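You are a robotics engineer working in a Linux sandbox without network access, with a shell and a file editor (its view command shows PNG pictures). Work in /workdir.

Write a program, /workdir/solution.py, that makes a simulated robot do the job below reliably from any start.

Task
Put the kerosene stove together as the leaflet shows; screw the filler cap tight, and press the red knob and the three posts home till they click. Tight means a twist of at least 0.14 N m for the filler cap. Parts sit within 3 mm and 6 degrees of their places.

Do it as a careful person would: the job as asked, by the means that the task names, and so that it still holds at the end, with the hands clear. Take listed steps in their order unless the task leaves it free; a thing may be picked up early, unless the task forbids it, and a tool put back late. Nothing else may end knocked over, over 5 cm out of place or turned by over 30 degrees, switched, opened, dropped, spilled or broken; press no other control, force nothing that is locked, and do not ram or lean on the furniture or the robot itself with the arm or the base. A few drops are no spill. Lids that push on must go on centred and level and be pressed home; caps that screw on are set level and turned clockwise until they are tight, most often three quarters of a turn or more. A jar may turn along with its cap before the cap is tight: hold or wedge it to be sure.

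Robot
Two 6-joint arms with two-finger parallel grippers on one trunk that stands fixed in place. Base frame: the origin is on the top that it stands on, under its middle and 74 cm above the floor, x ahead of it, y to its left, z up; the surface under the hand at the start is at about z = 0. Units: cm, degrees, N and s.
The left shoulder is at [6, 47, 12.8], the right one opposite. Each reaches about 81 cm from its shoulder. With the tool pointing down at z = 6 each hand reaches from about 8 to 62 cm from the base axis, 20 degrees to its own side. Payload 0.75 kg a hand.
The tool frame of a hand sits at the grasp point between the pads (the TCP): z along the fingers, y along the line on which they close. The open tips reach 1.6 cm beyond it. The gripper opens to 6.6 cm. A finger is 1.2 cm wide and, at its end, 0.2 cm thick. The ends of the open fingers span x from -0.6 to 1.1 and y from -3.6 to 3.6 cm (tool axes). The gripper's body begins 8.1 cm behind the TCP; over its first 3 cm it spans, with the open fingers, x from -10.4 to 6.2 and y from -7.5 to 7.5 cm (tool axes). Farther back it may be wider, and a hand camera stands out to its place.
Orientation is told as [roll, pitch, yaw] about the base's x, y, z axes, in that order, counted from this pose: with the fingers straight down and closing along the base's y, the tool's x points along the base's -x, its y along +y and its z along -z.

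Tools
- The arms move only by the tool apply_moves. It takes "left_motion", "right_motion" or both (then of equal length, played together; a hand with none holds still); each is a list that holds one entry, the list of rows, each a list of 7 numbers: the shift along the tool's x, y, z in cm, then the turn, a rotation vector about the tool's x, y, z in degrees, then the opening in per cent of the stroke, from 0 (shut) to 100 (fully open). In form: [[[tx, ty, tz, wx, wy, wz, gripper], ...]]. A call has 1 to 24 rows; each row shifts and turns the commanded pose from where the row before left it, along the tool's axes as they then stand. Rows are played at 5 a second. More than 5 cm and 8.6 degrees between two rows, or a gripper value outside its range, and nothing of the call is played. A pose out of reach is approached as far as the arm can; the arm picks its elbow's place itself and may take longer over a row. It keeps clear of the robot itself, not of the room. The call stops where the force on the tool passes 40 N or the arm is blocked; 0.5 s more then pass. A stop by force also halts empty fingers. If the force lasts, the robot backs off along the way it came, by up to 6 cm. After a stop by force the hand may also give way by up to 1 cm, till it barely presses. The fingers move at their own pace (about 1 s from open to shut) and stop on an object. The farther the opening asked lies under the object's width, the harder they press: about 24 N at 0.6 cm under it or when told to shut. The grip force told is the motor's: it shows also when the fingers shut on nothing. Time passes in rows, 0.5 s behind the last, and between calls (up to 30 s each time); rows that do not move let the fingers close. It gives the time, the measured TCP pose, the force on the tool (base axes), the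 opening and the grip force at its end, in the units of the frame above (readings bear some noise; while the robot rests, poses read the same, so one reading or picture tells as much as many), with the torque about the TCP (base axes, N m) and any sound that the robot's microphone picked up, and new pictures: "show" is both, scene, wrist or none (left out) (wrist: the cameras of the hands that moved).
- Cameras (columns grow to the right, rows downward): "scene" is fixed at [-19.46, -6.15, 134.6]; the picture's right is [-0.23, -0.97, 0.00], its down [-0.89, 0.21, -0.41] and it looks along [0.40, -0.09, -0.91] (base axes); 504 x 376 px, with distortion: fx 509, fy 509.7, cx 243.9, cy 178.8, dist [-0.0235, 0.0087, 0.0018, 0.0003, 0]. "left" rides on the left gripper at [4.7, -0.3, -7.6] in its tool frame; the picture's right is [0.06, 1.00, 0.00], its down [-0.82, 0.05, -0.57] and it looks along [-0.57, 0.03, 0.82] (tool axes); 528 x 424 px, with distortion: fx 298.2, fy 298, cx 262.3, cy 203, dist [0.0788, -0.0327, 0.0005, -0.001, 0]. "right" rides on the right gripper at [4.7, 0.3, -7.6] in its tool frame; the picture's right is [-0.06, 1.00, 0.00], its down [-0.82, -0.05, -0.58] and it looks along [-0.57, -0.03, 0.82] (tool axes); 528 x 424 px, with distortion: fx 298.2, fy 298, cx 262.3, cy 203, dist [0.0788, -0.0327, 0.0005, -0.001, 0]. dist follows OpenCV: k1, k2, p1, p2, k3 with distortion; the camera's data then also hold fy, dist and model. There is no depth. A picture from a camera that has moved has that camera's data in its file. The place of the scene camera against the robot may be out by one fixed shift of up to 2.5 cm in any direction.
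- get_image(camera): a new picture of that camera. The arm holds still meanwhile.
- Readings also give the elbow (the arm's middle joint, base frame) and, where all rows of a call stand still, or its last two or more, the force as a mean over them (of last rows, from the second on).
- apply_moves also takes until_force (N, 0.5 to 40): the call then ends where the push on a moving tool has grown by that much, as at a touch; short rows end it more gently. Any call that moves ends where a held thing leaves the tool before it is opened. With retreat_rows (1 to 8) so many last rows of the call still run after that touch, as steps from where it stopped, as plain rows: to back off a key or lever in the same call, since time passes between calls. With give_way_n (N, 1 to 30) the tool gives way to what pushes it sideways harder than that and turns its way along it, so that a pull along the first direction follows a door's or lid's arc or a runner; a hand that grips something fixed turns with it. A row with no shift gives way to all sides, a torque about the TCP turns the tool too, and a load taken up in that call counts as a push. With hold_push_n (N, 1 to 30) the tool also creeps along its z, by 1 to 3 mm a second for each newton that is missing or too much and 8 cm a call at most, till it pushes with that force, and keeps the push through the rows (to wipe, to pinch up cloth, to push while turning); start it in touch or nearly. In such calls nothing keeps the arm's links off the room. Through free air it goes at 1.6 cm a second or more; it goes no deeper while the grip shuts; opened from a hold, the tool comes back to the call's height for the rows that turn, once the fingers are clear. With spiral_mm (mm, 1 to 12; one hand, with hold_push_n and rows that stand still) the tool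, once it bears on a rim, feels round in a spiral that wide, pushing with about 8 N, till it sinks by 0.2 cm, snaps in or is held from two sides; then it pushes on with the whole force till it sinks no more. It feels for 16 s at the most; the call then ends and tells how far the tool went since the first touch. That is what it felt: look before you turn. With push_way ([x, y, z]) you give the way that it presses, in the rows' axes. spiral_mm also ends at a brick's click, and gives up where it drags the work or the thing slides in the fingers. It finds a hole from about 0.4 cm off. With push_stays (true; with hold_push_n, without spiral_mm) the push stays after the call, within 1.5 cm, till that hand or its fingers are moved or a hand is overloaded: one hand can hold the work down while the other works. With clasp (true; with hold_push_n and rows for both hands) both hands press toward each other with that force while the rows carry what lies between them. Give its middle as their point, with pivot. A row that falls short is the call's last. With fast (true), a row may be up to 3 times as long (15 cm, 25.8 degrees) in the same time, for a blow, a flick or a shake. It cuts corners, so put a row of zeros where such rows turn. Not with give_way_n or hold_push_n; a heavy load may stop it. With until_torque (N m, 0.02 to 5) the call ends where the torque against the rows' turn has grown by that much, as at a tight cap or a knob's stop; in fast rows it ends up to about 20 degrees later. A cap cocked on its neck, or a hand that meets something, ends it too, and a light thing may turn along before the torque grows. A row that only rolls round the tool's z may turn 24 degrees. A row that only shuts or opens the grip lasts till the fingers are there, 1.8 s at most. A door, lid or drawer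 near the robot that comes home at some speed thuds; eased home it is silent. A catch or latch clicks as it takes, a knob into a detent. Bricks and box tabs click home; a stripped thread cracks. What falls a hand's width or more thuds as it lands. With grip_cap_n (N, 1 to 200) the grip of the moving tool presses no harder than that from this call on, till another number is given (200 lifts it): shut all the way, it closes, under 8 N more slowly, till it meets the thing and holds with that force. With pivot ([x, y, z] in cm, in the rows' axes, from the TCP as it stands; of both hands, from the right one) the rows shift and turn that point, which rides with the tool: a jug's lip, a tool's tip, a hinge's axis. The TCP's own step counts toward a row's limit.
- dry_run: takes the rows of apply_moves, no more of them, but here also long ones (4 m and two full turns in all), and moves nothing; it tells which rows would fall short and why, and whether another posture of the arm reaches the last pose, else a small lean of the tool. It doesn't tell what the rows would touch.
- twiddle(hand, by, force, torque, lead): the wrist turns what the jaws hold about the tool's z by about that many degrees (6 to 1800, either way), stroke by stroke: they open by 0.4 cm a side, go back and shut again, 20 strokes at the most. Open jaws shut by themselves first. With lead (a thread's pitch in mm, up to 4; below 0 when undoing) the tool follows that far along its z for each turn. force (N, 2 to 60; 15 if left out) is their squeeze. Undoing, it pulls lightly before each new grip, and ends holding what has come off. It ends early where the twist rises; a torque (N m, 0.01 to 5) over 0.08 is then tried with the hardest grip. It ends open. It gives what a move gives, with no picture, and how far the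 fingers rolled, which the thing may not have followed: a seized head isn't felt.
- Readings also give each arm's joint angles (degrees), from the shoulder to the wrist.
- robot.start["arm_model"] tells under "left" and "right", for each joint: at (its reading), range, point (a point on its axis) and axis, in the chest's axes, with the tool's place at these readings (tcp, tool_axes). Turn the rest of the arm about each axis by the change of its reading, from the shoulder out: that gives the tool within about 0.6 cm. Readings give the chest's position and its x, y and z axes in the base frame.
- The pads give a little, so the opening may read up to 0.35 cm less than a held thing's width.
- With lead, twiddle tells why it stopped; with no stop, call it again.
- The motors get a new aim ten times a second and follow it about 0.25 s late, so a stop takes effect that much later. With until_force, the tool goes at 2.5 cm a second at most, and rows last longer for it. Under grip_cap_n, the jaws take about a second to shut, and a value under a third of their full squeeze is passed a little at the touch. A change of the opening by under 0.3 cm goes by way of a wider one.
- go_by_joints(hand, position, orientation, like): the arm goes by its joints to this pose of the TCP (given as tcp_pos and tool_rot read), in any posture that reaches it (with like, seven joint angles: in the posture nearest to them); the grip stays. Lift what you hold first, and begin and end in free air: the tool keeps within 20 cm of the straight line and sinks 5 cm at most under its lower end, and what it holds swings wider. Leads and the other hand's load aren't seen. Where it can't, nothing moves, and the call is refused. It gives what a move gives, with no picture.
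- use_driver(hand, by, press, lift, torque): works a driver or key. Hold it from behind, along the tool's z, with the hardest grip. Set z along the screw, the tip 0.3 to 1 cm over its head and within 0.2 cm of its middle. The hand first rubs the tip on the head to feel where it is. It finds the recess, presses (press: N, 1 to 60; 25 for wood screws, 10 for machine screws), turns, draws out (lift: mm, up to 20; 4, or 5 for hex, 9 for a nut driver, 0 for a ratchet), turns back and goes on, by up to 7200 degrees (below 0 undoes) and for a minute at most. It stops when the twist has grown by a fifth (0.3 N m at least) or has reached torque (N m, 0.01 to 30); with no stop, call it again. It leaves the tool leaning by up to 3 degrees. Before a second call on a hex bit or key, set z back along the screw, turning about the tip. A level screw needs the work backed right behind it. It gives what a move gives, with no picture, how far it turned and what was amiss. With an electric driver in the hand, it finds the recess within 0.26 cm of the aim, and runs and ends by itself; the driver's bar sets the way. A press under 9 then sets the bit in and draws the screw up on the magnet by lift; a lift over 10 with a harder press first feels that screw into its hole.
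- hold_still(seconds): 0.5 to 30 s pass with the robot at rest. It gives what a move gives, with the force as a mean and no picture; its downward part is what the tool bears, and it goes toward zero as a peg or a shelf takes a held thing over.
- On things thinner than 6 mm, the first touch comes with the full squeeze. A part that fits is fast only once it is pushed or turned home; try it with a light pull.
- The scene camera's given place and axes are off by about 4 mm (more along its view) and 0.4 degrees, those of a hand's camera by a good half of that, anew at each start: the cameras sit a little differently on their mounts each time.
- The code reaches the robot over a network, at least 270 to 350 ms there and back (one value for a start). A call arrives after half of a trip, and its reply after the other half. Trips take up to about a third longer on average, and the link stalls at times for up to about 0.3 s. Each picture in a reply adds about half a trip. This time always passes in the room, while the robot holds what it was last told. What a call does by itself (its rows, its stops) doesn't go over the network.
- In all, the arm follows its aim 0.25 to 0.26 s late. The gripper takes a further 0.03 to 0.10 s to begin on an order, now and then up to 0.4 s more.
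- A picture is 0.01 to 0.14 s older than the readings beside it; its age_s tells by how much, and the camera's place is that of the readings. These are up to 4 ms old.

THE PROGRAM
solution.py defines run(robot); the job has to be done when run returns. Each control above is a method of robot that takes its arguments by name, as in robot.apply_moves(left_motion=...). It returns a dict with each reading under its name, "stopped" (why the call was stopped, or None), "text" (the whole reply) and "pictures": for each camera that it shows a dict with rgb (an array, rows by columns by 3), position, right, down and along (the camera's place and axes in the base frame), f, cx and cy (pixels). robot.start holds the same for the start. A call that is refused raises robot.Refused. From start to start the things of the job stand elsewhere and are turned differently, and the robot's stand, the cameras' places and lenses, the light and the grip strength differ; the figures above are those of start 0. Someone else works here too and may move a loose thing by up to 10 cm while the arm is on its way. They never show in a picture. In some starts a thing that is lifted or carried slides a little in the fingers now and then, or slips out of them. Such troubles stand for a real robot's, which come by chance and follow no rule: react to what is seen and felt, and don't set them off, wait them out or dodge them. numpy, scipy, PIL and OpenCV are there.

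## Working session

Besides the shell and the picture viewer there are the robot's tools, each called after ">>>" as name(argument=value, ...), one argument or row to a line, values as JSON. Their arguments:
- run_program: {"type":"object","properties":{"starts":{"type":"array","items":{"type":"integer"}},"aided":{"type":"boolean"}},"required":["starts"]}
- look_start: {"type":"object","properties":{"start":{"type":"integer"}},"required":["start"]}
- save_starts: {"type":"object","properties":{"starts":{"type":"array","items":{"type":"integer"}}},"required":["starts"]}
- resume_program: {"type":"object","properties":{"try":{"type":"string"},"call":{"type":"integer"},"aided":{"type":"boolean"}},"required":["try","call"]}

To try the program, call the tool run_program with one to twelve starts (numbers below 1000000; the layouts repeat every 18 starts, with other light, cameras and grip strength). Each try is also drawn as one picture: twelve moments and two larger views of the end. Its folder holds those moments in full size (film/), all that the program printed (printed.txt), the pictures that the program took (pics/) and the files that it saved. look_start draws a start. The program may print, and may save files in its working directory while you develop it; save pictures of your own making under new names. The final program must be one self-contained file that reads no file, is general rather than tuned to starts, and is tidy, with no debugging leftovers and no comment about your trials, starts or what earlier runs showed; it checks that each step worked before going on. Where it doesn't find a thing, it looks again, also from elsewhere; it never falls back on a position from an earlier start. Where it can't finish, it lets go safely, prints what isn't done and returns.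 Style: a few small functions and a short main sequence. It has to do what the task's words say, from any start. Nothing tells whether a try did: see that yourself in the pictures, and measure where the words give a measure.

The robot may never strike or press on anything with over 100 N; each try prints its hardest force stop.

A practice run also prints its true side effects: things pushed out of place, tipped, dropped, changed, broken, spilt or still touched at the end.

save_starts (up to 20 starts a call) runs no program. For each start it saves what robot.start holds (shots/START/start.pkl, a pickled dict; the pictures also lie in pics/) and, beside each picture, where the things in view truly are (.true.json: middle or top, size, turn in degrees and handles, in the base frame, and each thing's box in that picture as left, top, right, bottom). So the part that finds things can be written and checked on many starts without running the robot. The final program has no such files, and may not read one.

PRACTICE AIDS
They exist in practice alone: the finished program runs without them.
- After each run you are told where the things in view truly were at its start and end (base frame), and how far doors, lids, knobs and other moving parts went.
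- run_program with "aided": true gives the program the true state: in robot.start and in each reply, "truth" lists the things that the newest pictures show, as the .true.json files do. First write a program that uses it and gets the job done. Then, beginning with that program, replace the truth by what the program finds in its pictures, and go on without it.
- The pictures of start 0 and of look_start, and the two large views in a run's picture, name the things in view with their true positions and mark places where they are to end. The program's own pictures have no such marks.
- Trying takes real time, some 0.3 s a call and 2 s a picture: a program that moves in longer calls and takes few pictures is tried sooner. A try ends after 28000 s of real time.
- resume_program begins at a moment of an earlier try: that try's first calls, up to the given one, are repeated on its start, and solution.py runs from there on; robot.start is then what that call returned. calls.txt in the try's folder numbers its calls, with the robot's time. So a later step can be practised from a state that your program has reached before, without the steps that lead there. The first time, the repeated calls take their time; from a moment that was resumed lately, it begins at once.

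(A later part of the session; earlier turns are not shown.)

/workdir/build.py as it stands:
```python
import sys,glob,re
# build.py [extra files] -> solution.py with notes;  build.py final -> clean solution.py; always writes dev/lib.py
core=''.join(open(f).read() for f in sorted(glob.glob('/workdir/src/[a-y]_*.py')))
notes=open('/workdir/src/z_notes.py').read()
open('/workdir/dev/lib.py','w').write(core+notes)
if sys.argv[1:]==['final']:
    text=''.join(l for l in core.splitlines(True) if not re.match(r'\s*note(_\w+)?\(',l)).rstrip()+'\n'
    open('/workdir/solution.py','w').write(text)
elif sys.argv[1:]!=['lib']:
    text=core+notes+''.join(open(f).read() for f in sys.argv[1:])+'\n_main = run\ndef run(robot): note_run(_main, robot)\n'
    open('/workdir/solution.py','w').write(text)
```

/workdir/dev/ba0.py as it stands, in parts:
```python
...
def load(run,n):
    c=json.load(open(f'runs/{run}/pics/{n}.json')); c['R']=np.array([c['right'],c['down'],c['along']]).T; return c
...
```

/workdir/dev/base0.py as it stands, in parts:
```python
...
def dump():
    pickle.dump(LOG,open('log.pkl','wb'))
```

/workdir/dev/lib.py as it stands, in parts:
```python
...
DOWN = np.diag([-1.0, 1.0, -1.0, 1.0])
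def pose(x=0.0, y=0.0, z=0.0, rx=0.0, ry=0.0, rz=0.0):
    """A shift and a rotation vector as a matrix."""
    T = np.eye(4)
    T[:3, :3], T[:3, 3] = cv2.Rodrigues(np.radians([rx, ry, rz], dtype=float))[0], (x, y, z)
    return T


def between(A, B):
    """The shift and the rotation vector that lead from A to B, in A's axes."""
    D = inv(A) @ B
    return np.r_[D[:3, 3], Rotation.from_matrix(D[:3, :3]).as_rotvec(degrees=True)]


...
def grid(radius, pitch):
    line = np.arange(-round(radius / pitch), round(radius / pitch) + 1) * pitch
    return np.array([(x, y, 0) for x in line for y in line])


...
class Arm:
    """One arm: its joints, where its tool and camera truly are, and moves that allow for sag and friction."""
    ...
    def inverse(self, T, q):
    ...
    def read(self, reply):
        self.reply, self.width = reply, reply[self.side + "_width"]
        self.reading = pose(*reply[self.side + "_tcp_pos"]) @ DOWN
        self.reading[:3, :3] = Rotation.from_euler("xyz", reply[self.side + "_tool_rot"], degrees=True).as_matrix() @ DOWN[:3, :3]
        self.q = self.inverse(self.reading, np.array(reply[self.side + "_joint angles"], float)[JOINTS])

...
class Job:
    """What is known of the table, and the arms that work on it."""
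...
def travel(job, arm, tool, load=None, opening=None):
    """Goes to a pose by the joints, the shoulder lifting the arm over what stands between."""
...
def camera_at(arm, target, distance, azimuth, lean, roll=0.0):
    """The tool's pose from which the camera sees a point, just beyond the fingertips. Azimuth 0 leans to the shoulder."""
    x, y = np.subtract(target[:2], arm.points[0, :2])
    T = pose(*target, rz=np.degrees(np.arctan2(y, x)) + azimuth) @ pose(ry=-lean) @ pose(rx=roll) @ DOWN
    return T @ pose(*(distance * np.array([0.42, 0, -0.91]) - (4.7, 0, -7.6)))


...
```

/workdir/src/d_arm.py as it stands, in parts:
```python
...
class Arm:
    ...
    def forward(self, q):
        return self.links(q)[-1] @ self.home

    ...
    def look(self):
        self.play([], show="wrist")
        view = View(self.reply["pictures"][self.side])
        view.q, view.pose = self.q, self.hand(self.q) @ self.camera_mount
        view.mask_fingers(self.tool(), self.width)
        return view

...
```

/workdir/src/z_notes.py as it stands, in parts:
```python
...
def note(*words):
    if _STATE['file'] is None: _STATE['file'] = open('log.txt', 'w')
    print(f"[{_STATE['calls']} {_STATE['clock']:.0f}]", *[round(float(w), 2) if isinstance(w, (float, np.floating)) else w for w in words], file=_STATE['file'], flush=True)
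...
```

View /workdir/v/a.png

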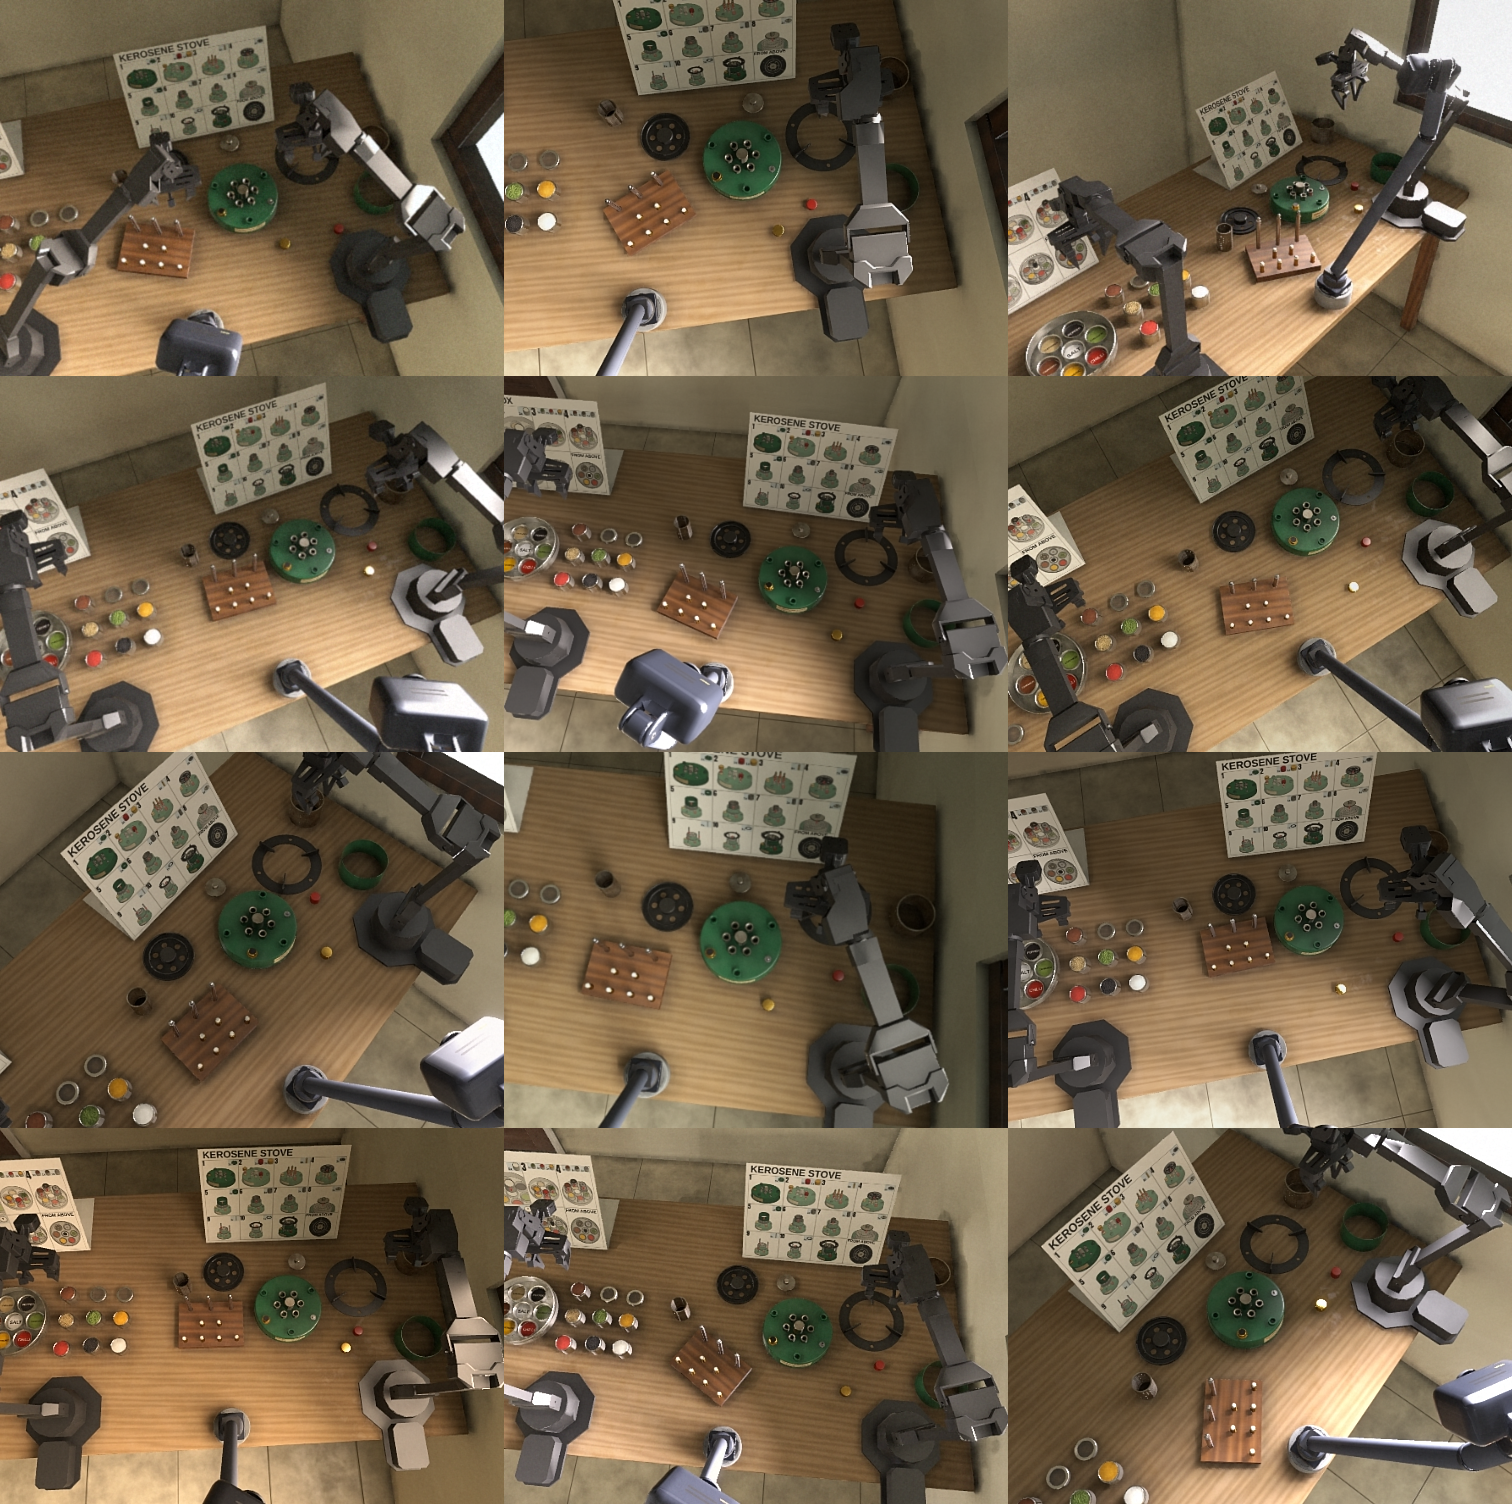

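```bash
cd /workdir && cat dev/an7.py; python3 build.py lib; cat > dev/an8.py <<'E'
import sys,pickle; sys.path.insert(0,'/workdir/dev')
from lib import *
L=pickle.load(open(f'/workdir/runs/{sys.argv[1]}/log.pkl','rb'))
class R: start=L[0]['start']
arm=Arm(R,'right'); cmd=None; out=[]
for e in L[1:]:
    if 'kw' not in e or 'right_tcp_pos' not in e['r']: continue
    q0=arm.q.copy(); arm.read(e['r'])
    if e['name']=='go_by_joints':
        cmd=pose(*e['kw']['position']); cmd[:3,:3]=Rotation.from_euler('xyz',e['kw']['orientation'],degrees=True).as_matrix()@DOWN[:3,:3]
    elif e['name']=='apply_moves':
        for row in e['kw']['right_motion'][0]: cmd=cmd@pose(*row[:6])
        if e['r']['stopped'] or 'short by' in e['r']['text']: cmd=arm.reading
    qc=arm.inverse(cmd,arm.q)
    out.append((e['call'],q0,arm.q.copy(),qc,np.array(e['r']['right_force']),len(e['kw'].get('right_motion',[[]])[0])))
pickle.dump(out,open('/tmp/an8.pkl','wb'))
for c,q0,q,qc,F,n in out:
    if int(sys.argv[2])<=c<=int(sys.argv[3]): print(c,n,'dq',q-q0,'lead',qc-q,'F',F)
E
python3 dev/an8.py 008_start12 119 168
```

```text
from lib import *
import sys
class R: pass
def table(run):
    L=pickle.load(open(f'/workdir/runs/{run}/log.pkl','rb')); r=R(); r.start=L[0]['start']; a=Arm(r,'right'); cmd=None; out=[]; qc=a.q
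    for l in L:
        if 'name' not in l: continue
        kw=l['kw']
        if kw.get('hand','right')!='right' or 'left_motion' in kw: continue
        q0=a.q; a.read(l['r']); path=[qc]
        if l['name']=='go_by_joints':
            cmd=pose(*kw['position']); cmd[:3,:3]=Rotation.from_euler('xyz',kw['orientation'],degrees=True).as_matrix()@DOWN[:3,:3]; qc=a.inverse(cmd,a.q); continue
        if l['name']!='apply_moves' or l['r']['stopped'] or 'short by' in l['r']['text']: cmd=a.reading; qc=a.q; continue
        for row in kw['right_motion'][0]:
            cmd=cmd@pose(*row[:6]); qc=a.inverse(cmd,qc); path.append(qc)
        d=np.diff(path,axis=0); mv=np.where(abs(d).max(1)>1e-3)[0]
        out.append(dict(call=l['call'],lag=a.q-qc,last=d[mv[-1]] if len(mv) else 0*qc,dq=a.q-q0,q=a.q,rows=len(d),still=len(d)-1-(mv[-1] if len(mv) else -1)))
    return out
if __name__=='__main__':
    for o in table(sys.argv[1]): print(o['call'],o['rows'],o['still'],'last',o['last'].round(1),'dq',o['dq'].round(2),'lag',o['lag'])
119 21 dq [-35.9   -8.22  -4.88  -2.44  28.22  62.97] lead [ 0.34 -0.26 -1.1   0.17  0.15 -0.17] F [-1.4 -1.4 -0.2]
120 3 dq [-0.06  1.59  3.73 -0.25 -5.47  1.3 ] lead [ 0.1  -0.33 -0.33 -0.05  0.02  0.21] F [0.  0.6 0.8]
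121 1 dq [-0.04  0.04 -0.02  0.04  0.06 -0.04] lead [ 0.14 -0.38 -0.32 -0.08 -0.03  0.26] F [-0.3 -0.1  1.5]
122 2 dq [-0.8   0.6   2.01  0.89 -3.48  0.09] lead [ 0.18 -0.55 -0.31  0.33  0.24 -0.58] F [0.  0.6 0.2]
123 1 dq [-0.03  0.03  0.02  0.03  0.02 -0.12] lead [ 0.21 -0.57 -0.34  0.3   0.23 -0.45] F [0.8 1.4 2. ]
124 2 dq [ 0.    0.01  0.03  0.31  0.39 -0.47] lead [ 0.42 -0.79 -0.96  0.1   0.44 -0.25] F [ 1.   1.1 -0.4]
125 2 dq [-0.01  0.03 -0.02 -0.11 -0.    0.32] lead [ 0.43 -0.81 -0.91 -0.13  0.05 -0.07] F [-0.8 -0.6 -0.2]
126 4 dq [-0.03  0.41  1.42 -0.15 -2.11  0.37] lead [ 0.45 -0.05 -0.76 -0.02  0.48  0.14] F [0.5 0.2 1.6]
127 5 dq [ 0.    0.92  1.4  -0.23 -2.38  0.42] lead [ 0.42 -0.17 -0.39 -0.04  0.03  0.29] F [0.1 0.2 7.7]
128 3 dq [-0.    0.    0.04 -0.08 -0.21  0.14] lead [ 0.42  0.09  0.05 -0.01 -0.61  0.17] F [-2.1 -1.4 12. ]
129 1 dq [ 0.06 -0.04  0.07 -0.14 -0.07  0.12] lead [ 0.36  0.13 -0.02  0.13 -0.55  0.06] F [-1.7 -1.  12.5]
130 4 dq [ 0.    0.13  0.06  0.07 -0.02 -0.08] lead [ 0.42 -0.91 -0.99  0.08  0.3  -0.1 ] F [ 0.2 -0.3 -0.5]
131 3 dq [-0.01 -2.58 -2.82  0.78  5.4  -1.49] lead [ 0.43 -0.89 -1.95  0.02  0.47 -0.38] F [-1.3  0.  -2.2]
132 3 dq [ 0.01 -1.79 -3.65  0.38  5.37 -1.18] lead [ 0.41 -1.17 -1.66  0.26  0.54 -0.59] F [-0.3 -1.5 -1.9]
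133 1 dq [ 0.03 -0.04 -0.03 -0.03 -0.02  0.02] lead [ 0.38 -1.13 -1.63  0.29  0.56 -0.61] F [-0.3 -0.8 -1.7]
134 14 dq [ 38.85  16.38 -10.56 -10.68  -3.26  -0.16] lead [ 0.49 -0.4  -2.17 -0.14  0.99 -0.42] F [-0.1 -3.6  0.5]
135 1 dq [ 0.02  0.03 -0.06  0.01  0.04  0.  ] lead [ 0.48 -0.43 -2.11 -0.14  0.95 -0.42] F [ 0.1 -3.7 -0.9]
136 3 dq [-0.81  1.71  2.95 -0.61 -4.29  1.83] lead [-0.09 -0.42 -0.8  -0.3   0.52 -0.39] F [-0.3  0.9  2. ]
137 4 dq [-0.98  2.68  2.1  -0.93 -4.63  1.32] lead [ 0.06 -0.72 -0.39 -0.31  0.42 -0.19] F [-0.1  1.2  1.1]
138 5 dq [ 0.    0.03  0.02 -0.01 -0.04  0.02] lead [ 0.35 -0.83 -1.2   0.12  0.64 -0.26] F [ 0.  -2.8  0.7]
139 4 dq [ 0.07 -2.95 -3.36  1.32  6.54 -2.93] lead [ 0.28 -1.74 -1.43 -0.    0.17 -0.49] F [-0.3  0.4 -2.7]
140 22 dq [-33.24 -35.37  27.75   4.14 -12.61 -50.52] lead [ 0.83 -0.19 -1.08 -0.19  0.3   0.38] F [-1.3 -1.1 -0.3]
141 3 dq [ 0.21  2.06  4.04 -1.46 -5.84  2.77] lead [ 1.07 -0.1  -0.41 -0.45  0.02  0.73] F [ 1.  -0.2  2.1]
142 1 dq [ 0.   -0.01  0.05 -0.01 -0.04  0.02] lead [ 1.07 -0.09 -0.46 -0.44  0.05  0.71] F [1.1 0.1 1.5]
143 2 dq [-0.33  2.02  1.03  0.67 -2.4   0.04] lead [ 0.19 -0.57 -0.32  0.27  0.24 -0.21] F [-0.5 -0.5  2.2]
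144 1 dq [-0.06  0.03  0.01  0.12 -0.01 -0.11] lead [ 0.25 -0.6  -0.33  0.15  0.25 -0.1 ] F [0.2 1.2 1.1]
145 2 dq [-0.03  0.02  0.06  0.14  0.6  -0.17] lead [ 0.6  -0.82 -1.05 -0.15  0.44 -0.08] F [-0.4 -0.6 -1.8]
146 2 dq [ 0.06 -0.05  0.05 -0.32 -0.39  0.34] lead [ 0.5  -0.75 -1.04  0.05  0.33 -0.12] F [-0.4  0.1  0.2]
147 4 dq [-0.08  0.81  1.47 -0.74 -2.38  1.14] lead [ 0.65 -0.15 -0.68 -0.12  0.49  0.26] F [-0.6  0.   1.6]
148 5 dq [ 0.04  1.2   1.43 -0.93 -2.51  1.89] lead [ 0.52 -0.11 -0.37 -0.26 -0.03 -0.04] F [-1.   0.5  1.8]
149 3 dq [ 0.06 -0.07  0.33 -0.4  -0.46  0.29] lead [ 0.51  0.28 -0.26 -0.21 -0.34  0.65] F [-4.7 -2.5 12.1]
150 1 dq [ 0.08 -0.01  0.04 -0.15 -0.07  0.37] lead [ 0.43  0.29 -0.3  -0.06 -0.26  0.29] F [-4.  -2.1 10.8]
151 4 dq [ 0.1   0.25 -0.04 -0.01  0.47  0.35] lead [ 0.47 -1.05 -0.95 -0.02 -0.05 -0.25] F [ 0.8  1.3 -2. ]
152 3 dq [ 0.21 -3.57 -3.32  1.71  6.8  -2.22] lead [ 0.35 -0.67 -1.69  0.47 -0.16 -1.1 ] F [-0.1 -0.9 -2.7]
153 3 dq [-0.   -2.32 -4.14  1.43  6.37 -2.56] lead [ 0.57 -1.17 -1.42  0.16  0.13 -0.22] F [ 0.7  0.3 -2.4]
154 1 dq [ 0.06 -0.03 -0.03 -0.1   0.03  0.09] lead [ 0.51 -1.14 -1.39  0.27  0.1  -0.31] F [-1.5 -0.6 -2. ]
155 18 dq [ 27.71  34.14 -35.29  19.28   5.34 -56.04] lead [ 0.66 -0.12 -1.96  0.26  0.45 -0.46] F [-0.3 -3.3 -0.3]
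156 1 dq [-0.    0.03 -0.07  0.01  0.04 -0.1 ] lead [ 0.66 -0.15 -1.89  0.25  0.41 -0.36] F [-0.3 -3.4 -0.4]
157 3 dq [-0.05  2.41  2.4   0.13 -5.31 -0.36] lead [ 0.07 -0.35 -0.59  0.06  0.33 -0.09] F [0.2 1.9 2.4]
158 4 dq [-0.11  2.98  1.67  0.   -4.35 -0.02] lead [ 0.16 -0.69 -0.29 -0.22  0.05  0.47] F [-0.1  0.7  1.8]
159 5 dq [ 0.02  0.11 -0.11 -0.07  0.41  0.18] lead [ 0.48 -0.83 -1.03  0.08 -0.05 -0.19] F [-0.5 -4.7  0.4]
160 4 dq [ 0.17 -2.17 -3.76 -0.04  6.83 -0.02] lead [ 0.33 -1.96 -1.42  0.16  0.2  -0.26] F [ 0.3  0.  -1.4]
161 23 dq [-44.96 -36.29  30.02   2.44   5.54 -17.  ] lead [ 0.66 -0.12 -1.03  0.17  0.01  0.15] F [-1.7 -0.9  0.4]
162 3 dq [ 0.33  1.72  4.27 -0.01 -6.43  0.03] lead [ 0.65 -0.03 -0.43  0.51  0.05 -0.2 ] F [0.2 0.2 1.6]
163 1 dq [ 0.01 -0.01  0.05  0.01 -0.03 -0.09] lead [ 0.64 -0.02 -0.48  0.5   0.08 -0.11] F [-0.3  0.   1.3]
164 2 dq [ 0.32  1.94  0.79 -0.63 -0.93  0.64] lead [ 0.7   0.14 -0.54  0.14  0.03  0.34] F [-0.5  0.9  2.1]
165 1 dq [ 0.03  0.05  0.   -0.02  0.04  0.04] lead [ 0.67  0.08 -0.54  0.16 -0.01  0.3 ] F [0.2 0.5 0.9]
166 5 dq [-0.07  1.04  0.82  0.19 -1.93 -0.16] lead [ 0.54 -0.05  0.21  0.1  -0.63  0.04] F [-2.2 -2.3  9.3]
167 6 dq [ 0.04  1.03  1.18  0.27 -3.19 -0.26] lead [ 0.43  0.48  0.31  0.08 -0.35  0.02] F [-3.5 -0.8 16.5]
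168 3 dq [ 0.05  0.15  0.03 -0.02 -0.08  0.06] lead [ 0.42  0.27  0.02  0.28 -0.93 -0.11] F [-5.7 -3.1 15.9]
```

```bash
cd /workdir && cat > dev/an9.py <<'E'
import sys,pickle,subprocess,numpy as np
np.set_printoptions(precision=2,suppress=True,linewidth=200)
for run in sys.argv[1:]:
    subprocess.run(['python3','dev/an8.py',run,'0','-1']); D=pickle.load(open('/tmp/an8.pkl','rb'))
    print(run,len(D))
    for j in range(6):
        d=[(q[j],np.sign(q[j]-q0[j]),qc[j]-q[j],*q) for c,q0,q,qc,F,n in D if abs(q[j]-q0[j])>.7 and n<8 and abs(F[2])<4 and (c>22 or '008' not in run)]
        if len(d)<15: continue
        d=np.array(d); base=np.c_[np.ones(len(d)),d[:,1],d[:,3:8]/50]
        r0=d[:,2]-base@np.linalg.lstsq(base,d[:,2],rcond=None)[0]; best=[]
        for f in np.arange(.02,3,.002):
            A=np.c_[base,np.sin(2*np.pi*f*d[:,0]),np.cos(2*np.pi*f*d[:,0])]; x=np.linalg.lstsq(A,d[:,2],rcond=None)[0]
            best.append((np.std(d[:,2]-A@x),1/f,x[1],np.hypot(*x[-2:])))
        print(j,len(d),'sd',r0.std().round(2),'best',np.array(min(best)))
E
python3 dev/an9.py 008_start12 007_start4 007_start9
```

```text
008_start12 398
1 111 sd 0.31 best [0.29 0.42 0.46 0.17]
2 129 sd 0.3 best [0.28 0.41 0.49 0.15]
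3 26 sd 0.16 best [0.1  0.38 0.24 0.22]
4 134 sd 0.26 best [0.25 3.01 0.08 0.11]
5 49 sd 0.32 best [ 0.26 10.87  0.21  0.25]
007_start4 66
2 15 sd 0.48 best [0.13 0.82 0.73 0.99]
4 16 sd 0.34 best [0.13 0.34 0.03 0.87]
007_start9 68
4 16 sd 0.28 best [0.1  1.08 0.07 0.64]
```

```bash
cd /workdir && cat > dev/x3.py <<'E'
def lookout(arm, radius, azimuth, height, lean):
    return pose(*arm.points[0, :2], rz=azimuth) @ pose(radius, 0, height, ry=-lean) @ DOWN
LOOKOUTS=[(26,-12,30,-22),(42,-10,26,10),(42,15,26,10),(26,25,30,-22),(26,62,30,-22),(42,62,26,10),(42,40,26,10)]
HIGH=[(30,-40,-10,0),(27,-75,5,18),(26,-30,25,0),(27,10,-15,-15),(30,30,20,15),(27,80,0,-18),(26,60,25,0),(26,0,0,10)]
def run(robot):
    import json
    job=Job(robot); arm=job.right; seed=int(os.getcwd().split('start')[-1])
    job.fence=grid(48,4)+(50,0,14); job.fence=job.fence[job.fence[:,0]>18]
    out=dict(views=[],truth=[])
    def keep(v,tag):
        out['views'].append(dict(tag=tag,picture=arm.reply['pictures']['right'],q=v.q,width=arm.width,truth=arm.reply.get('truth'),clock=arm.reply['clock']))
    travel(job,job.left,lookout(job.left,28,0,30,0))
    for l in LOOKOUTS:
        travel(job,arm,lookout(arm,*l)); keep(arm.look(),'survey')
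    out['scene']=robot.get_image(camera='scene')
    tank=[t for v in out['views'] for t in v['truth'] if t['name']=='stove tank'][-1]
    for s in HIGH:
        travel(job,arm,camera_at(arm,(*tank['centre'][:2],5),*s)); keep(arm.look(),'tank')
    out['start']=robot.start
    pickle.dump(out,open('survey.pkl','wb'))
    if seed==19:
        for k,rows in enumerate([[[0,0,5,0,0,0,100]],[[0,0,-60,0,0,0,100],[0,0,60,0,0,0,100]],[[25,0,15,0,0,0,100],[-25,0,-15,0,0,0,100]]]):
            r=robot.dry_run(right_motion=[rows]); note('DRY',{a:b for a,b in r.items()})
        qc=arm.inverse(arm.command,arm.q)
        for j,step in ((4,.25),(1,-.25),(2,.25),(0,.25)):
            for sgn in (1,-1):
                for n in range(14):
                    qc=qc+np.eye(6)[j]*step*sgn; row=between(arm.command,arm.forward(qc)); arm.command=arm.forward(qc)
                    arm.read(robot.apply_moves(right_motion=[[[*row.tolist(),100]]]))
                    note('step',j,sgn,'q',arm.q,'lead',qc-arm.q)
E
python3 build.py dev/x3.py
```

```text
(no output)
```

>>> run_program(
  starts=[18,19,20,21,22,23,24,25,26],
  aided=true,
)

```text
start 18: the program ran to its end; ended at 78 s after 35 calls; force stops 0; side effects: none; picture: runs/009_start18/film.png
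truly, at the start (base frame, cm): stove tank middle [33.0, -18.0, 4.3], turned -90.0 degrees; wick tube middle [22.1, 17.0, 3.1], turned 70.0 degrees; wick tube middle [20.4, 12.3, 3.1], turned 70.0 degrees; wick tube middle [18.7, 7.6, 3.1], turned 70.0 degrees; wick tube middle [17.0, 2.9, 3.1], turned 70.0 degrees; wick tube middle [24.6, 10.8, 3.1], turned 70.0 degrees; wick tube middle [22.9, 6.1, 3.1], turned 70.0 degrees; burner plate middle [48.1, 1.1, 1.0], turned -87.0 degrees; narrow sleeve middle [45.3, 14.3, 3.6], turned 122.0 degrees; wide sleeve middle [40.2, -58.4, 3.6], turned 91.0 degrees; heat shield middle [25.9, -55.4, 3.0], turned 92.0 degrees; flame spreader middle [51.9, -18.3, 1.2], turned 93.0 degrees; pot ring middle [42.8, -40.0, 1.2], turned -84.0 degrees; steel post middle [30.5, 12.4, 7.2], turned 70.0 degrees; steel post middle [28.5, 6.7, 7.2], turned 70.0 degrees; steel post middle [26.5, 1.1, 7.2], turned 70.0 degrees
truly, at the end (base frame, cm): stove tank middle [33.0, -18.0, 4.3], turned -90.0 degrees; wick tube middle [22.1, 17.0, 3.1], turned 70.0 degrees; wick tube middle [20.4, 12.3, 3.1], turned 70.0 degrees; wick tube middle [18.7, 7.6, 3.1], turned 70.0 degrees; wick tube middle [17.0, 2.9, 3.1], turned 70.0 degrees; wick tube middle [24.6, 10.8, 3.1], turned 70.0 degrees; wick tube middle [22.9, 6.1, 3.1], turned 70.0 degrees; burner plate middle [48.1, 1.1, 1.0], turned -87.0 degrees; narrow sleeve middle [45.3, 14.3, 3.6], turned 122.0 degrees; wide sleeve middle [40.2, -58.4, 3.6], turned 91.0 degrees; heat shield middle [25.9, -55.4, 3.0], turned 92.0 degrees; flame spreader middle [51.9, -18.3, 1.2], turned 93.0 degrees; pot ring middle [42.8, -40.0, 1.2], turned -84.0 degrees; steel post middle [30.5, 12.4, 7.2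], turned 70.0 degrees; steel post middle [28.5, 6.7, 7.2], turned 70.0 degrees; steel post middle [26.5, 1.1, 7.2], turned 70.0 degrees

start 19: the program ran to its end; ended at 190 s after 149 calls; force stops 0; side effects: none; picture: runs/009_start19/film.png
truly, at the start (base frame, cm): stove tank middle [33.0, -28.0, 4.3], turned -90.0 degrees; wick tube middle [15.7, 1.5, 3.1], turned 115.0 degrees; wick tube middle [17.8, -3.1, 3.1], turned 115.0 degrees; wick tube middle [19.9, -7.6, 3.1], turned 115.0 degrees; wick tube middle [22.0, -12.2, 3.1], turned 115.0 degrees; wick tube middle [21.9, -1.2, 3.1], turned 115.0 degrees; wick tube middle [24.0, -5.7, 3.1], turned 115.0 degrees; burner plate middle [42.6, -9.1, 1.0], turned -95.0 degrees; narrow sleeve middle [49.7, 3.8, 3.6], turned 99.0 degrees; wide sleeve middle [49.2, -68.4, 3.6], turned 75.0 degrees; heat shield middle [20.3, -63.5, 3.0], turned 96.0 degrees; flame spreader middle [48.5, -32.9, 1.2], turned 118.0 degrees; pot ring middle [37.4, -49.6, 1.2], turned -88.0 degrees; steel post middle [25.0, 4.1, 7.2], turned 115.0 degrees; steel post middle [27.5, -1.4, 7.2], turned 115.0 degrees; steel post middle [30.0, -6.8, 7.2], turned 115.0 degrees
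truly, at the end (base frame, cm): stove tank middle [33.0, -28.0, 4.3], turned -90.0 degrees; wick tube middle [15.7, 1.5, 3.1], turned 115.0 degrees; wick tube middle [17.8, -3.1, 3.1], turned 115.0 degrees; wick tube middle [19.9, -7.6, 3.1], turned 115.0 degrees; wick tube middle [22.0, -12.2, 3.1], turned 115.0 degrees; wick tube middle [21.9, -1.2, 3.1], turned 115.0 degrees; wick tube middle [24.0, -5.7, 3.1], turned 115.0 degrees; burner plate middle [42.6, -9.1, 1.0], turned -95.0 degrees; narrow sleeve middle [49.7, 3.8, 3.6], turned 99.0 degrees; wide sleeve middle [49.2, -68.4, 3.6], turned 75.0 degrees; heat shield middle [20.3, -63.5, 3.0], turned 96.0 degrees; flame spreader middle [48.5, -32.9, 1.2], turned 118.0 degrees; pot ring middle [37.4, -49.6, 1.2], turned -88.0 degrees; steel post middle [25.0, 4.1, 7.2], turned 115.0 degrees; steel post middle [27.5, -1.4, 7.2], turned 115.0 degrees; steel post middle [30.0, -6.8, 7.2], turned 115.0 degrees

start 20: the program ran to its end; ended at 69 s after 34 calls; force stops 0; side effects: none; picture: runs/009_start20/film.png
truly, at the start (base frame, cm): stove tank middle [32.2, -23.6, 4.3], turned -89.0 degrees; wick tube middle [18.5, 8.5, 3.1], turned 60.0 degrees; burner plate middle [40.1, -3.9, 1.0], turned -91.0 degrees; narrow sleeve middle [35.1, 7.4, 3.6], turned 88.0 degrees; wide sleeve middle [53.5, -62.9, 3.6], turned 108.0 degrees; heat shield middle [20.8, -59.2, 3.0], turned 93.0 degrees; flame spreader middle [47.4, -20.0, 1.2], turned 95.0 degrees; pot ring middle [39.5, -45.0, 1.2], turned -90.0 degrees; steel post middle [25.9, 2.4, 7.2], turned 60.0 degrees; steel post middle [22.9, -2.8, 7.2], turned 60.0 degrees; steel post middle [19.8, -8.0, 7.2], turned 60.0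 degrees; filler cap middle [16.1, -34.8, 0.9], turned 66.0 degrees; wick knob middle [24.4, -44.3, 1.0], turned 57.0 degrees; cinnamon cup middle [40.7, 42.5, 2.0], turned 90.0 degrees; coriander cup middle [32.3, 42.2, 2.0], turned 90.0 degrees; cup lid middle [41.0, 34.3, 0.6], turned 90.0 degrees
truly, at the end (base frame, cm): stove tank middle [32.2, -23.6, 4.3], turned -89.0 degrees; wick tube middle [18.5, 8.5, 3.1], turned 60.0 degrees; wick tube middle [13.4, -0.1, 3.1], turned 60.0 degrees; burner plate middle [40.1, -3.9, 1.0], turned -91.0 degrees; narrow sleeve middle [35.1, 7.4, 3.6], turned 88.0 degrees; wide sleeve middle [53.5, -62.9, 3.6], turned 108.0 degrees; heat shield middle [20.8, -59.2, 3.0], turned 93.0 degrees; flame spreader middle [47.4, -20.0, 1.2], turned 95.0 degrees; pot ring middle [39.5, -45.0, 1.2], turned -90.0 degrees; steel post middle [25.9, 2.4, 7.2], turned 60.0 degrees; steel post middle [22.9, -2.8, 7.2], turned 60.0 degrees; steel post middle [19.8, -8.0, 7.2], turned 60.0 degrees; filler cap middle [16.1, -34.8, 0.9], turned 66.0 degrees; wick knob middle [24.4, -44.3, 1.0], turned 57.0 degrees; coriander cup middle [32.3, 42.2, 2.0], turned 90.0 degrees; cinnamon cup middle [40.7, 42.5, 2.0], turned 90.0 degrees

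start 21: the program ran to its end; ended at 68 s after 34 calls; force stops 0; side effects: none; picture: runs/009_start21/film.png
truly, at the start (base frame, cm): stove tank middle [33.0, -18.0, 4.3], turned -90.0 degrees; wick tube middle [24.5, 12.1, 3.1], turned 85.0 degrees; wick tube middle [24.0, 7.1, 3.1], turned 85.0 degrees; wick tube middle [23.6, 2.1, 3.1], turned 85.0 degrees; wick tube middle [23.1, -2.8, 3.1], turned 85.0 degrees; wick tube middle [28.5, 6.7, 3.1], turned 85.0 degrees; wick tube middle [28.0, 1.7, 3.1], turned 85.0 degrees; burner plate middle [45.2, 0.9, 1.0], turned -89.0 degrees; narrow sleeve middle [43.5, 14.3, 3.6], turned 92.0 degrees; wide sleeve middle [42.3, -55.4, 3.6], turned 93.0 degrees; heat shield middle [21.7, -56.7, 3.0], turned 88.0 degrees; flame spreader middle [48.4, -14.1, 1.2], turned 107.0 degrees; pot ring middle [41.5, -39.3, 1.2], turned -91.0 degrees; steel post middle [33.8, 9.7, 7.2], turned 85.0 degrees; steel post middle [33.2, 3.8, 7.2], turned 85.0 degrees; steel post middle [32.7, -2.2, 7.2], turned 85.0 degrees
truly, at the end (base frame, cm): stove tank middle [33.0, -18.0, 4.3], turned -90.0 degrees; wick tube middle [24.5, 12.1, 3.1], turned 85.0 degrees; wick tube middle [24.0, 7.1, 3.1], turned 85.0 degrees; wick tube middle [23.6, 2.1, 3.1], turned 85.0 degrees; wick tube middle [23.1, -2.8, 3.1], turned 85.0 degrees; wick tube middle [28.5, 6.7, 3.1], turned 85.0 degrees; wick tube middle [28.0, 1.7, 3.1], turned 85.0 degrees; burner plate middle [45.2, 0.9, 1.0], turned -89.0 degrees; narrow sleeve middle [43.5, 14.3, 3.6], turned 92.0 degrees; wide sleeve middle [42.3, -55.4, 3.6], turned 93.0 degrees; heat shield middle [21.7, -56.7, 3.0], turned 88.0 degrees; flame spreader middle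 [48.4, -14.1, 1.2], turned 107.0 degrees; pot ring middle [41.5, -39.3, 1.2], turned -91.0 degrees; steel post middle [33.8, 9.7, 7.2], turned 85.0 degrees; steel post middle [33.2, 3.8, 7.2], turned 85.0 degrees; steel post middle [32.7, -2.2, 7.2], turned 85.0 degrees

start 22: the program ran to its end; ended at 72 s after 34 calls; force stops 0; side effects: none; picture: runs/009_start22/film.png
truly, at the start (base frame, cm): stove tank middle [33.0, -18.0, 4.3], turned -90.0 degrees; wick tube middle [17.4, 14.3, 3.1], turned 65.0 degrees; wick tube middle [15.3, 9.8, 3.1], turned 65.0 degrees; wick tube middle [13.1, 5.3, 3.1], turned 65.0 degrees; wick tube middle [11.0, 0.7, 3.1], turned 65.0 degrees; wick tube middle [19.3, 7.9, 3.1], turned 65.0 degrees; wick tube middle [17.2, 3.3, 3.1], turned 65.0 degrees; burner plate middle [39.6, 0.9, 1.0], turned -89.0 degrees; narrow sleeve middle [39.7, 13.3, 3.6], turned 83.0 degrees; wide sleeve middle [43.5, -58.7, 3.6], turned 79.0 degrees; heat shield middle [27.3, -56.7, 3.0], turned 99.0 degrees; flame spreader middle [48.4, -22.3, 1.2], turned 82.0 degrees; pot ring middle [38.7, -39.4, 1.2], turned -90.0 degrees; steel post middle [25.3, 8.9, 7.2], turned 65.0 degrees; steel post middle [22.8, 3.5, 7.2], turned 65.0 degrees; steel post middle [20.2, -1.9, 7.2], turned 65.0 degrees
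truly, at the end (base frame, cm): stove tank middle [33.0, -18.0, 4.3], turned -90.0 degrees; wick tube middle [17.4, 14.3, 3.1], turned 65.0 degrees; wick tube middle [15.3, 9.8, 3.1], turned 65.0 degrees; wick tube middle [13.1, 5.3, 3.1], turned 65.0 degrees; wick tube middle [11.0, 0.7, 3.1], turned 65.0 degrees; wick tube middle [19.3, 7.9, 3.1], turned 65.0 degrees; wick tube middle [17.2, 3.3, 3.1], turned 65.0 degrees; burner plate middle [39.6, 0.9, 1.0], turned -89.0 degrees; narrow sleeve middle [39.7, 13.3, 3.6], turned 83.0 degrees; wide sleeve middle [43.5, -58.7, 3.6], turned 79.0 degrees; heat shield middle [27.3, -56.7, 3.0], turned 99.0 degrees; flame spreader middle [48.4, -22.3, 1.2], turned 82.0 degrees; pot ring middle [38.7, -39.4, 1.2], turned -90.0 degrees; steel post middle [25.3, 8.9, 7.2], turned 65.0 degrees; steel post middle [22.8, 3.5, 7.2], turned 65.0 degrees; steel post middle [20.2, -1.9, 7.2], turned 65.0 degrees

start 23: the program ran to its end; ended at 69 s after 34 calls; force stops 0; side effects: none; picture: runs/009_start23/film.png
truly, at the start (base frame, cm): stove tank middle [31.5, -18.6, 4.3], turned -88.0 degrees; wick tube middle [19.3, 16.5, 3.1], turned 72.0 degrees; wick tube middle [17.7, 11.7, 3.1], turned 72.0 degrees; wick tube middle [16.1, 7.0, 3.1], turned 72.0 degrees; wick tube middle [14.5, 2.2, 3.1], turned 72.0 degrees; wick tube middle [21.9, 10.3, 3.1], turned 72.0 degrees; wick tube middle [20.4, 5.5, 3.1], turned 72.0 degrees; burner plate middle [43.9, 1.3, 1.0], turned -93.0 degrees; narrow sleeve middle [44.7, 15.9, 3.6], turned 78.0 degrees; wide sleeve middle [40.0, -57.9, 3.6], turned 104.0 degrees; heat shield middle [21.9, -56.8, 3.0], turned 101.0 degrees; flame spreader middle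 [49.3, -20.5, 1.2], turned 113.0 degrees; pot ring middle [42.3, -40.8, 1.2], turned -90.0 degrees; steel post middle [27.8, 12.0, 7.2], turned 72.0 degrees; steel post middle [25.9, 6.3, 7.2], turned 72.0 degrees; steel post middle [24.0, 0.6, 7.2], turned 72.0 degrees
truly, at the end (base frame, cm): stove tank middle [31.5, -18.6, 4.3], turned -88.0 degrees; wick tube middle [19.3, 16.5, 3.1], turned 72.0 degrees; wick tube middle [17.7, 11.7, 3.1], turned 72.0 degrees; wick tube middle [16.1, 7.0, 3.1], turned 72.0 degrees; wick tube middle [14.5, 2.2, 3.1], turned 72.0 degrees; wick tube middle [21.9, 10.3, 3.1], turned 72.0 degrees; wick tube middle [20.4, 5.5, 3.1], turned 72.0 degrees; burner plate middle [43.9, 1.3, 1.0], turned -93.0 degrees; narrow sleeve middle [44.7, 15.9, 3.6], turned 78.0 degrees; wide sleeve middle [40.0, -57.9, 3.6], turned 104.0 degrees; heat shield middle [21.9, -56.8, 3.0], turned 101.0 degrees; flame spreader middle [49.3, -20.5, 1.2], turned 113.0 degrees; pot ring middle [42.3, -40.8, 1.2], turned -90.0 degrees; steel post middle [27.8, 12.0, 7.2], turned 72.0 degrees; steel post middle [25.9, 6.3, 7.2], turned 72.0 degrees; steel post middle [24.0, 0.6, 7.2], turned 72.0 degrees

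start 24: the program ran to its end; ended at 70 s after 34 calls; force stops 0; side effects: none; picture: runs/009_start24/film.png
truly, at the start (base frame, cm): stove tank middle [33.0, -28.0, 4.3], turned -90.0 degrees; wick tube middle [17.2, 0.8, 3.1], turned 93.0 degrees; wick tube middle [17.4, -4.2, 3.1], turned 93.0 degrees; wick tube middle [17.7, -9.2, 3.1], turned 93.0 degrees; wick tube middle [18.0, -14.1, 3.1], turned 93.0 degrees; wick tube middle [21.9, -3.9, 3.1], turned 93.0 degrees; wick tube middle [22.2, -8.9, 3.1], turned 93.0 degrees; burner plate middle [42.1, -9.7, 1.0], turned -83.0 degrees; narrow sleeve middle [34.9, 6.4, 3.6], turned 82.0 degrees; wide sleeve middle [36.7, -67.1, 3.6], turned 83.0 degrees; heat shield middle [20.6, -63.9, 3.0], turned 90.0 degrees; flame spreader middle [48.7, -25.9, 1.2], turned 88.0 degrees; pot ring middle [40.9, -49.7, 1.2], turned -91.0 degrees; steel post middle [26.7, -0.2, 7.2], turned 93.0 degrees; steel post middle [27.1, -6.2, 7.2], turned 93.0 degrees; steel post middle [27.4, -12.1, 7.2], turned 93.0 degrees
truly, at the end (base frame, cm): stove tank middle [33.0, -28.0, 4.3], turned -90.0 degrees; wick tube middle [17.2, 0.8, 3.1], turned 93.0 degrees; wick tube middle [17.4, -4.2, 3.1], turned 93.0 degrees; wick tube middle [17.7, -9.2, 3.1], turned 93.0 degrees; wick tube middle [18.0, -14.1, 3.1], turned 93.0 degrees; wick tube middle [21.9, -3.9, 3.1], turned 93.0 degrees; wick tube middle [22.2, -8.9, 3.1], turned 93.0 degrees; burner plate middle [42.1, -9.7, 1.0], turned -83.0 degrees; narrow sleeve middle [34.9, 6.4, 3.6], turned 82.0 degrees; wide sleeve middle [36.7, -67.1, 3.6], turned 83.0 degrees; heat shield middle [20.6, -63.9, 3.0], turned 90.0 degrees; flame spreader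 middle [48.7, -25.9, 1.2], turned 88.0 degrees; pot ring middle [40.9, -49.7, 1.2], turned -91.0 degrees; steel post middle [26.7, -0.2, 7.2], turned 93.0 degrees; steel post middle [27.1, -6.2, 7.2], turned 93.0 degrees; steel post middle [27.4, -12.1, 7.2], turned 93.0 degrees

start 25: the program ran to its end; ended at 70 s after 34 calls; force stops 0; side effects: none; picture: runs/009_start25/film.png
truly, at the start (base frame, cm): stove tank middle [34.1, -18.3, 4.3], turned -91.0 degrees; wick tube middle [18.7, 15.2, 3.1], turned 68.0 degrees; wick tube middle [16.8, 10.6, 3.1], turned 68.0 degrees; wick tube middle [15.0, 5.9, 3.1], turned 68.0 degrees; wick tube middle [13.1, 1.3, 3.1], turned 68.0 degrees; wick tube middle [21.0, 8.9, 3.1], turned 68.0 degrees; wick tube middle [19.1, 4.3, 3.1], turned 68.0 degrees; burner plate middle [42.8, 0.9, 1.0], turned -97.0 degrees; narrow sleeve middle [40.6, 16.7, 3.6], turned 107.0 degrees; wide sleeve middle [38.1, -57.5, 3.6], turned 68.0 degrees; heat shield middle [22.2, -54.9, 3.0], turned 68.0 degrees; flame spreader middle [49.4, -22.5, 1.2], turned 101.0 degrees; pot ring middle [39.5, -40.0, 1.2], turned -90.0 degrees; steel post middle [26.9, 10.3, 7.2], turned 68.0 degrees; steel post middle [24.7, 4.7, 7.2], turned 68.0 degrees; steel post middle [22.5, -0.8, 7.2], turned 68.0 degrees
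truly, at the end (base frame, cm): stove tank middle [34.1, -18.3, 4.3], turned -91.0 degrees; wick tube middle [18.7, 15.2, 3.1], turned 68.0 degrees; wick tube middle [16.8, 10.6, 3.1], turned 68.0 degrees; wick tube middle [15.0, 5.9, 3.1], turned 68.0 degrees; wick tube middle [13.1, 1.3, 3.1], turned 68.0 degrees; wick tube middle [21.0, 8.9, 3.1], turned 68.0 degrees; wick tube middle [19.1, 4.3, 3.1], turned 68.0 degrees; burner plate middle [42.8, 0.9, 1.0], turned -97.0 degrees; narrow sleeve middle [40.6, 16.7, 3.6], turned 107.0 degrees; wide sleeve middle [38.1, -57.5, 3.6], turned 68.0 degrees; heat shield middle [22.2, -54.9, 3.0], turned 68.0 degrees; flame spreader middle [49.4, -22.5, 1.2], turned 101.0 degrees; pot ring middle [39.5, -40.0, 1.2], turned -90.0 degrees; steel post middle [26.9, 10.3, 7.2], turned 68.0 degrees; steel post middle [24.7, 4.7, 7.2], turned 68.0 degrees; steel post middle [22.5, -0.8, 7.2], turned 68.0 degrees

start 26: the program ran to its end; ended at 69 s after 34 calls; force stops 0; side effects: none; picture: runs/009_start26/film.png
truly, at the start (base frame, cm): stove tank middle [32.8, -23.7, 4.3], turned -91.0 degrees; wick tube middle [21.1, 11.3, 3.1], turned 85.0 degrees; wick tube middle [20.6, 6.3, 3.1], turned 85.0 degrees; wick tube middle [20.2, 1.3, 3.1], turned 85.0 degrees; wick tube middle [19.8, -3.7, 3.1], turned 85.0 degrees; wick tube middle [25.1, 5.9, 3.1], turned 85.0 degrees; wick tube middle [24.7, 0.9, 3.1], turned 85.0 degrees; burner plate middle [45.9, -4.4, 1.0], turned -87.0 degrees; narrow sleeve middle [42.1, 8.9, 3.6], turned 117.0 degrees; wide sleeve middle [45.6, -61.5, 3.6], turned 80.0 degrees; heat shield middle [22.6, -56.0, 3.0], turned 75.0 degrees; flame spreader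 middle [49.6, -26.7, 1.2], turned 107.0 degrees; pot ring middle [39.5, -45.0, 1.2], turned -90.0 degrees; steel post middle [30.4, 9.0, 7.2], turned 85.0 degrees; steel post middle [29.9, 3.0, 7.2], turned 85.0 degrees; steel post middle [29.4, -3.0, 7.2], turned 85.0 degrees
truly, at the end (base frame, cm): stove tank middle [32.8, -23.7, 4.3], turned -91.0 degrees; wick tube middle [21.1, 11.3, 3.1], turned 85.0 degrees; wick tube middle [20.6, 6.3, 3.1], turned 85.0 degrees; wick tube middle [20.2, 1.3, 3.1], turned 85.0 degrees; wick tube middle [19.8, -3.7, 3.1], turned 85.0 degrees; wick tube middle [25.1, 5.9, 3.1], turned 85.0 degrees; wick tube middle [24.7, 0.9, 3.1], turned 85.0 degrees; burner plate middle [45.9, -4.4, 1.0], turned -87.0 degrees; narrow sleeve middle [42.1, 8.9, 3.6], turned 117.0 degrees; wide sleeve middle [45.6, -61.5, 3.6], turned 80.0 degrees; heat shield middle [22.6, -56.0, 3.0], turned 75.0 degrees; flame spreader middle [49.6, -26.7, 1.2], turned 107.0 degrees; pot ring middle [39.5, -45.0, 1.2], turned -90.0 degrees; steel post middle [30.4, 9.0, 7.2], turned 85.0 degrees; steel post middle [29.9, 3.0, 7.2], turned 85.0 degrees; steel post middle [29.4, -3.0, 7.2], turned 85.0 degrees
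```

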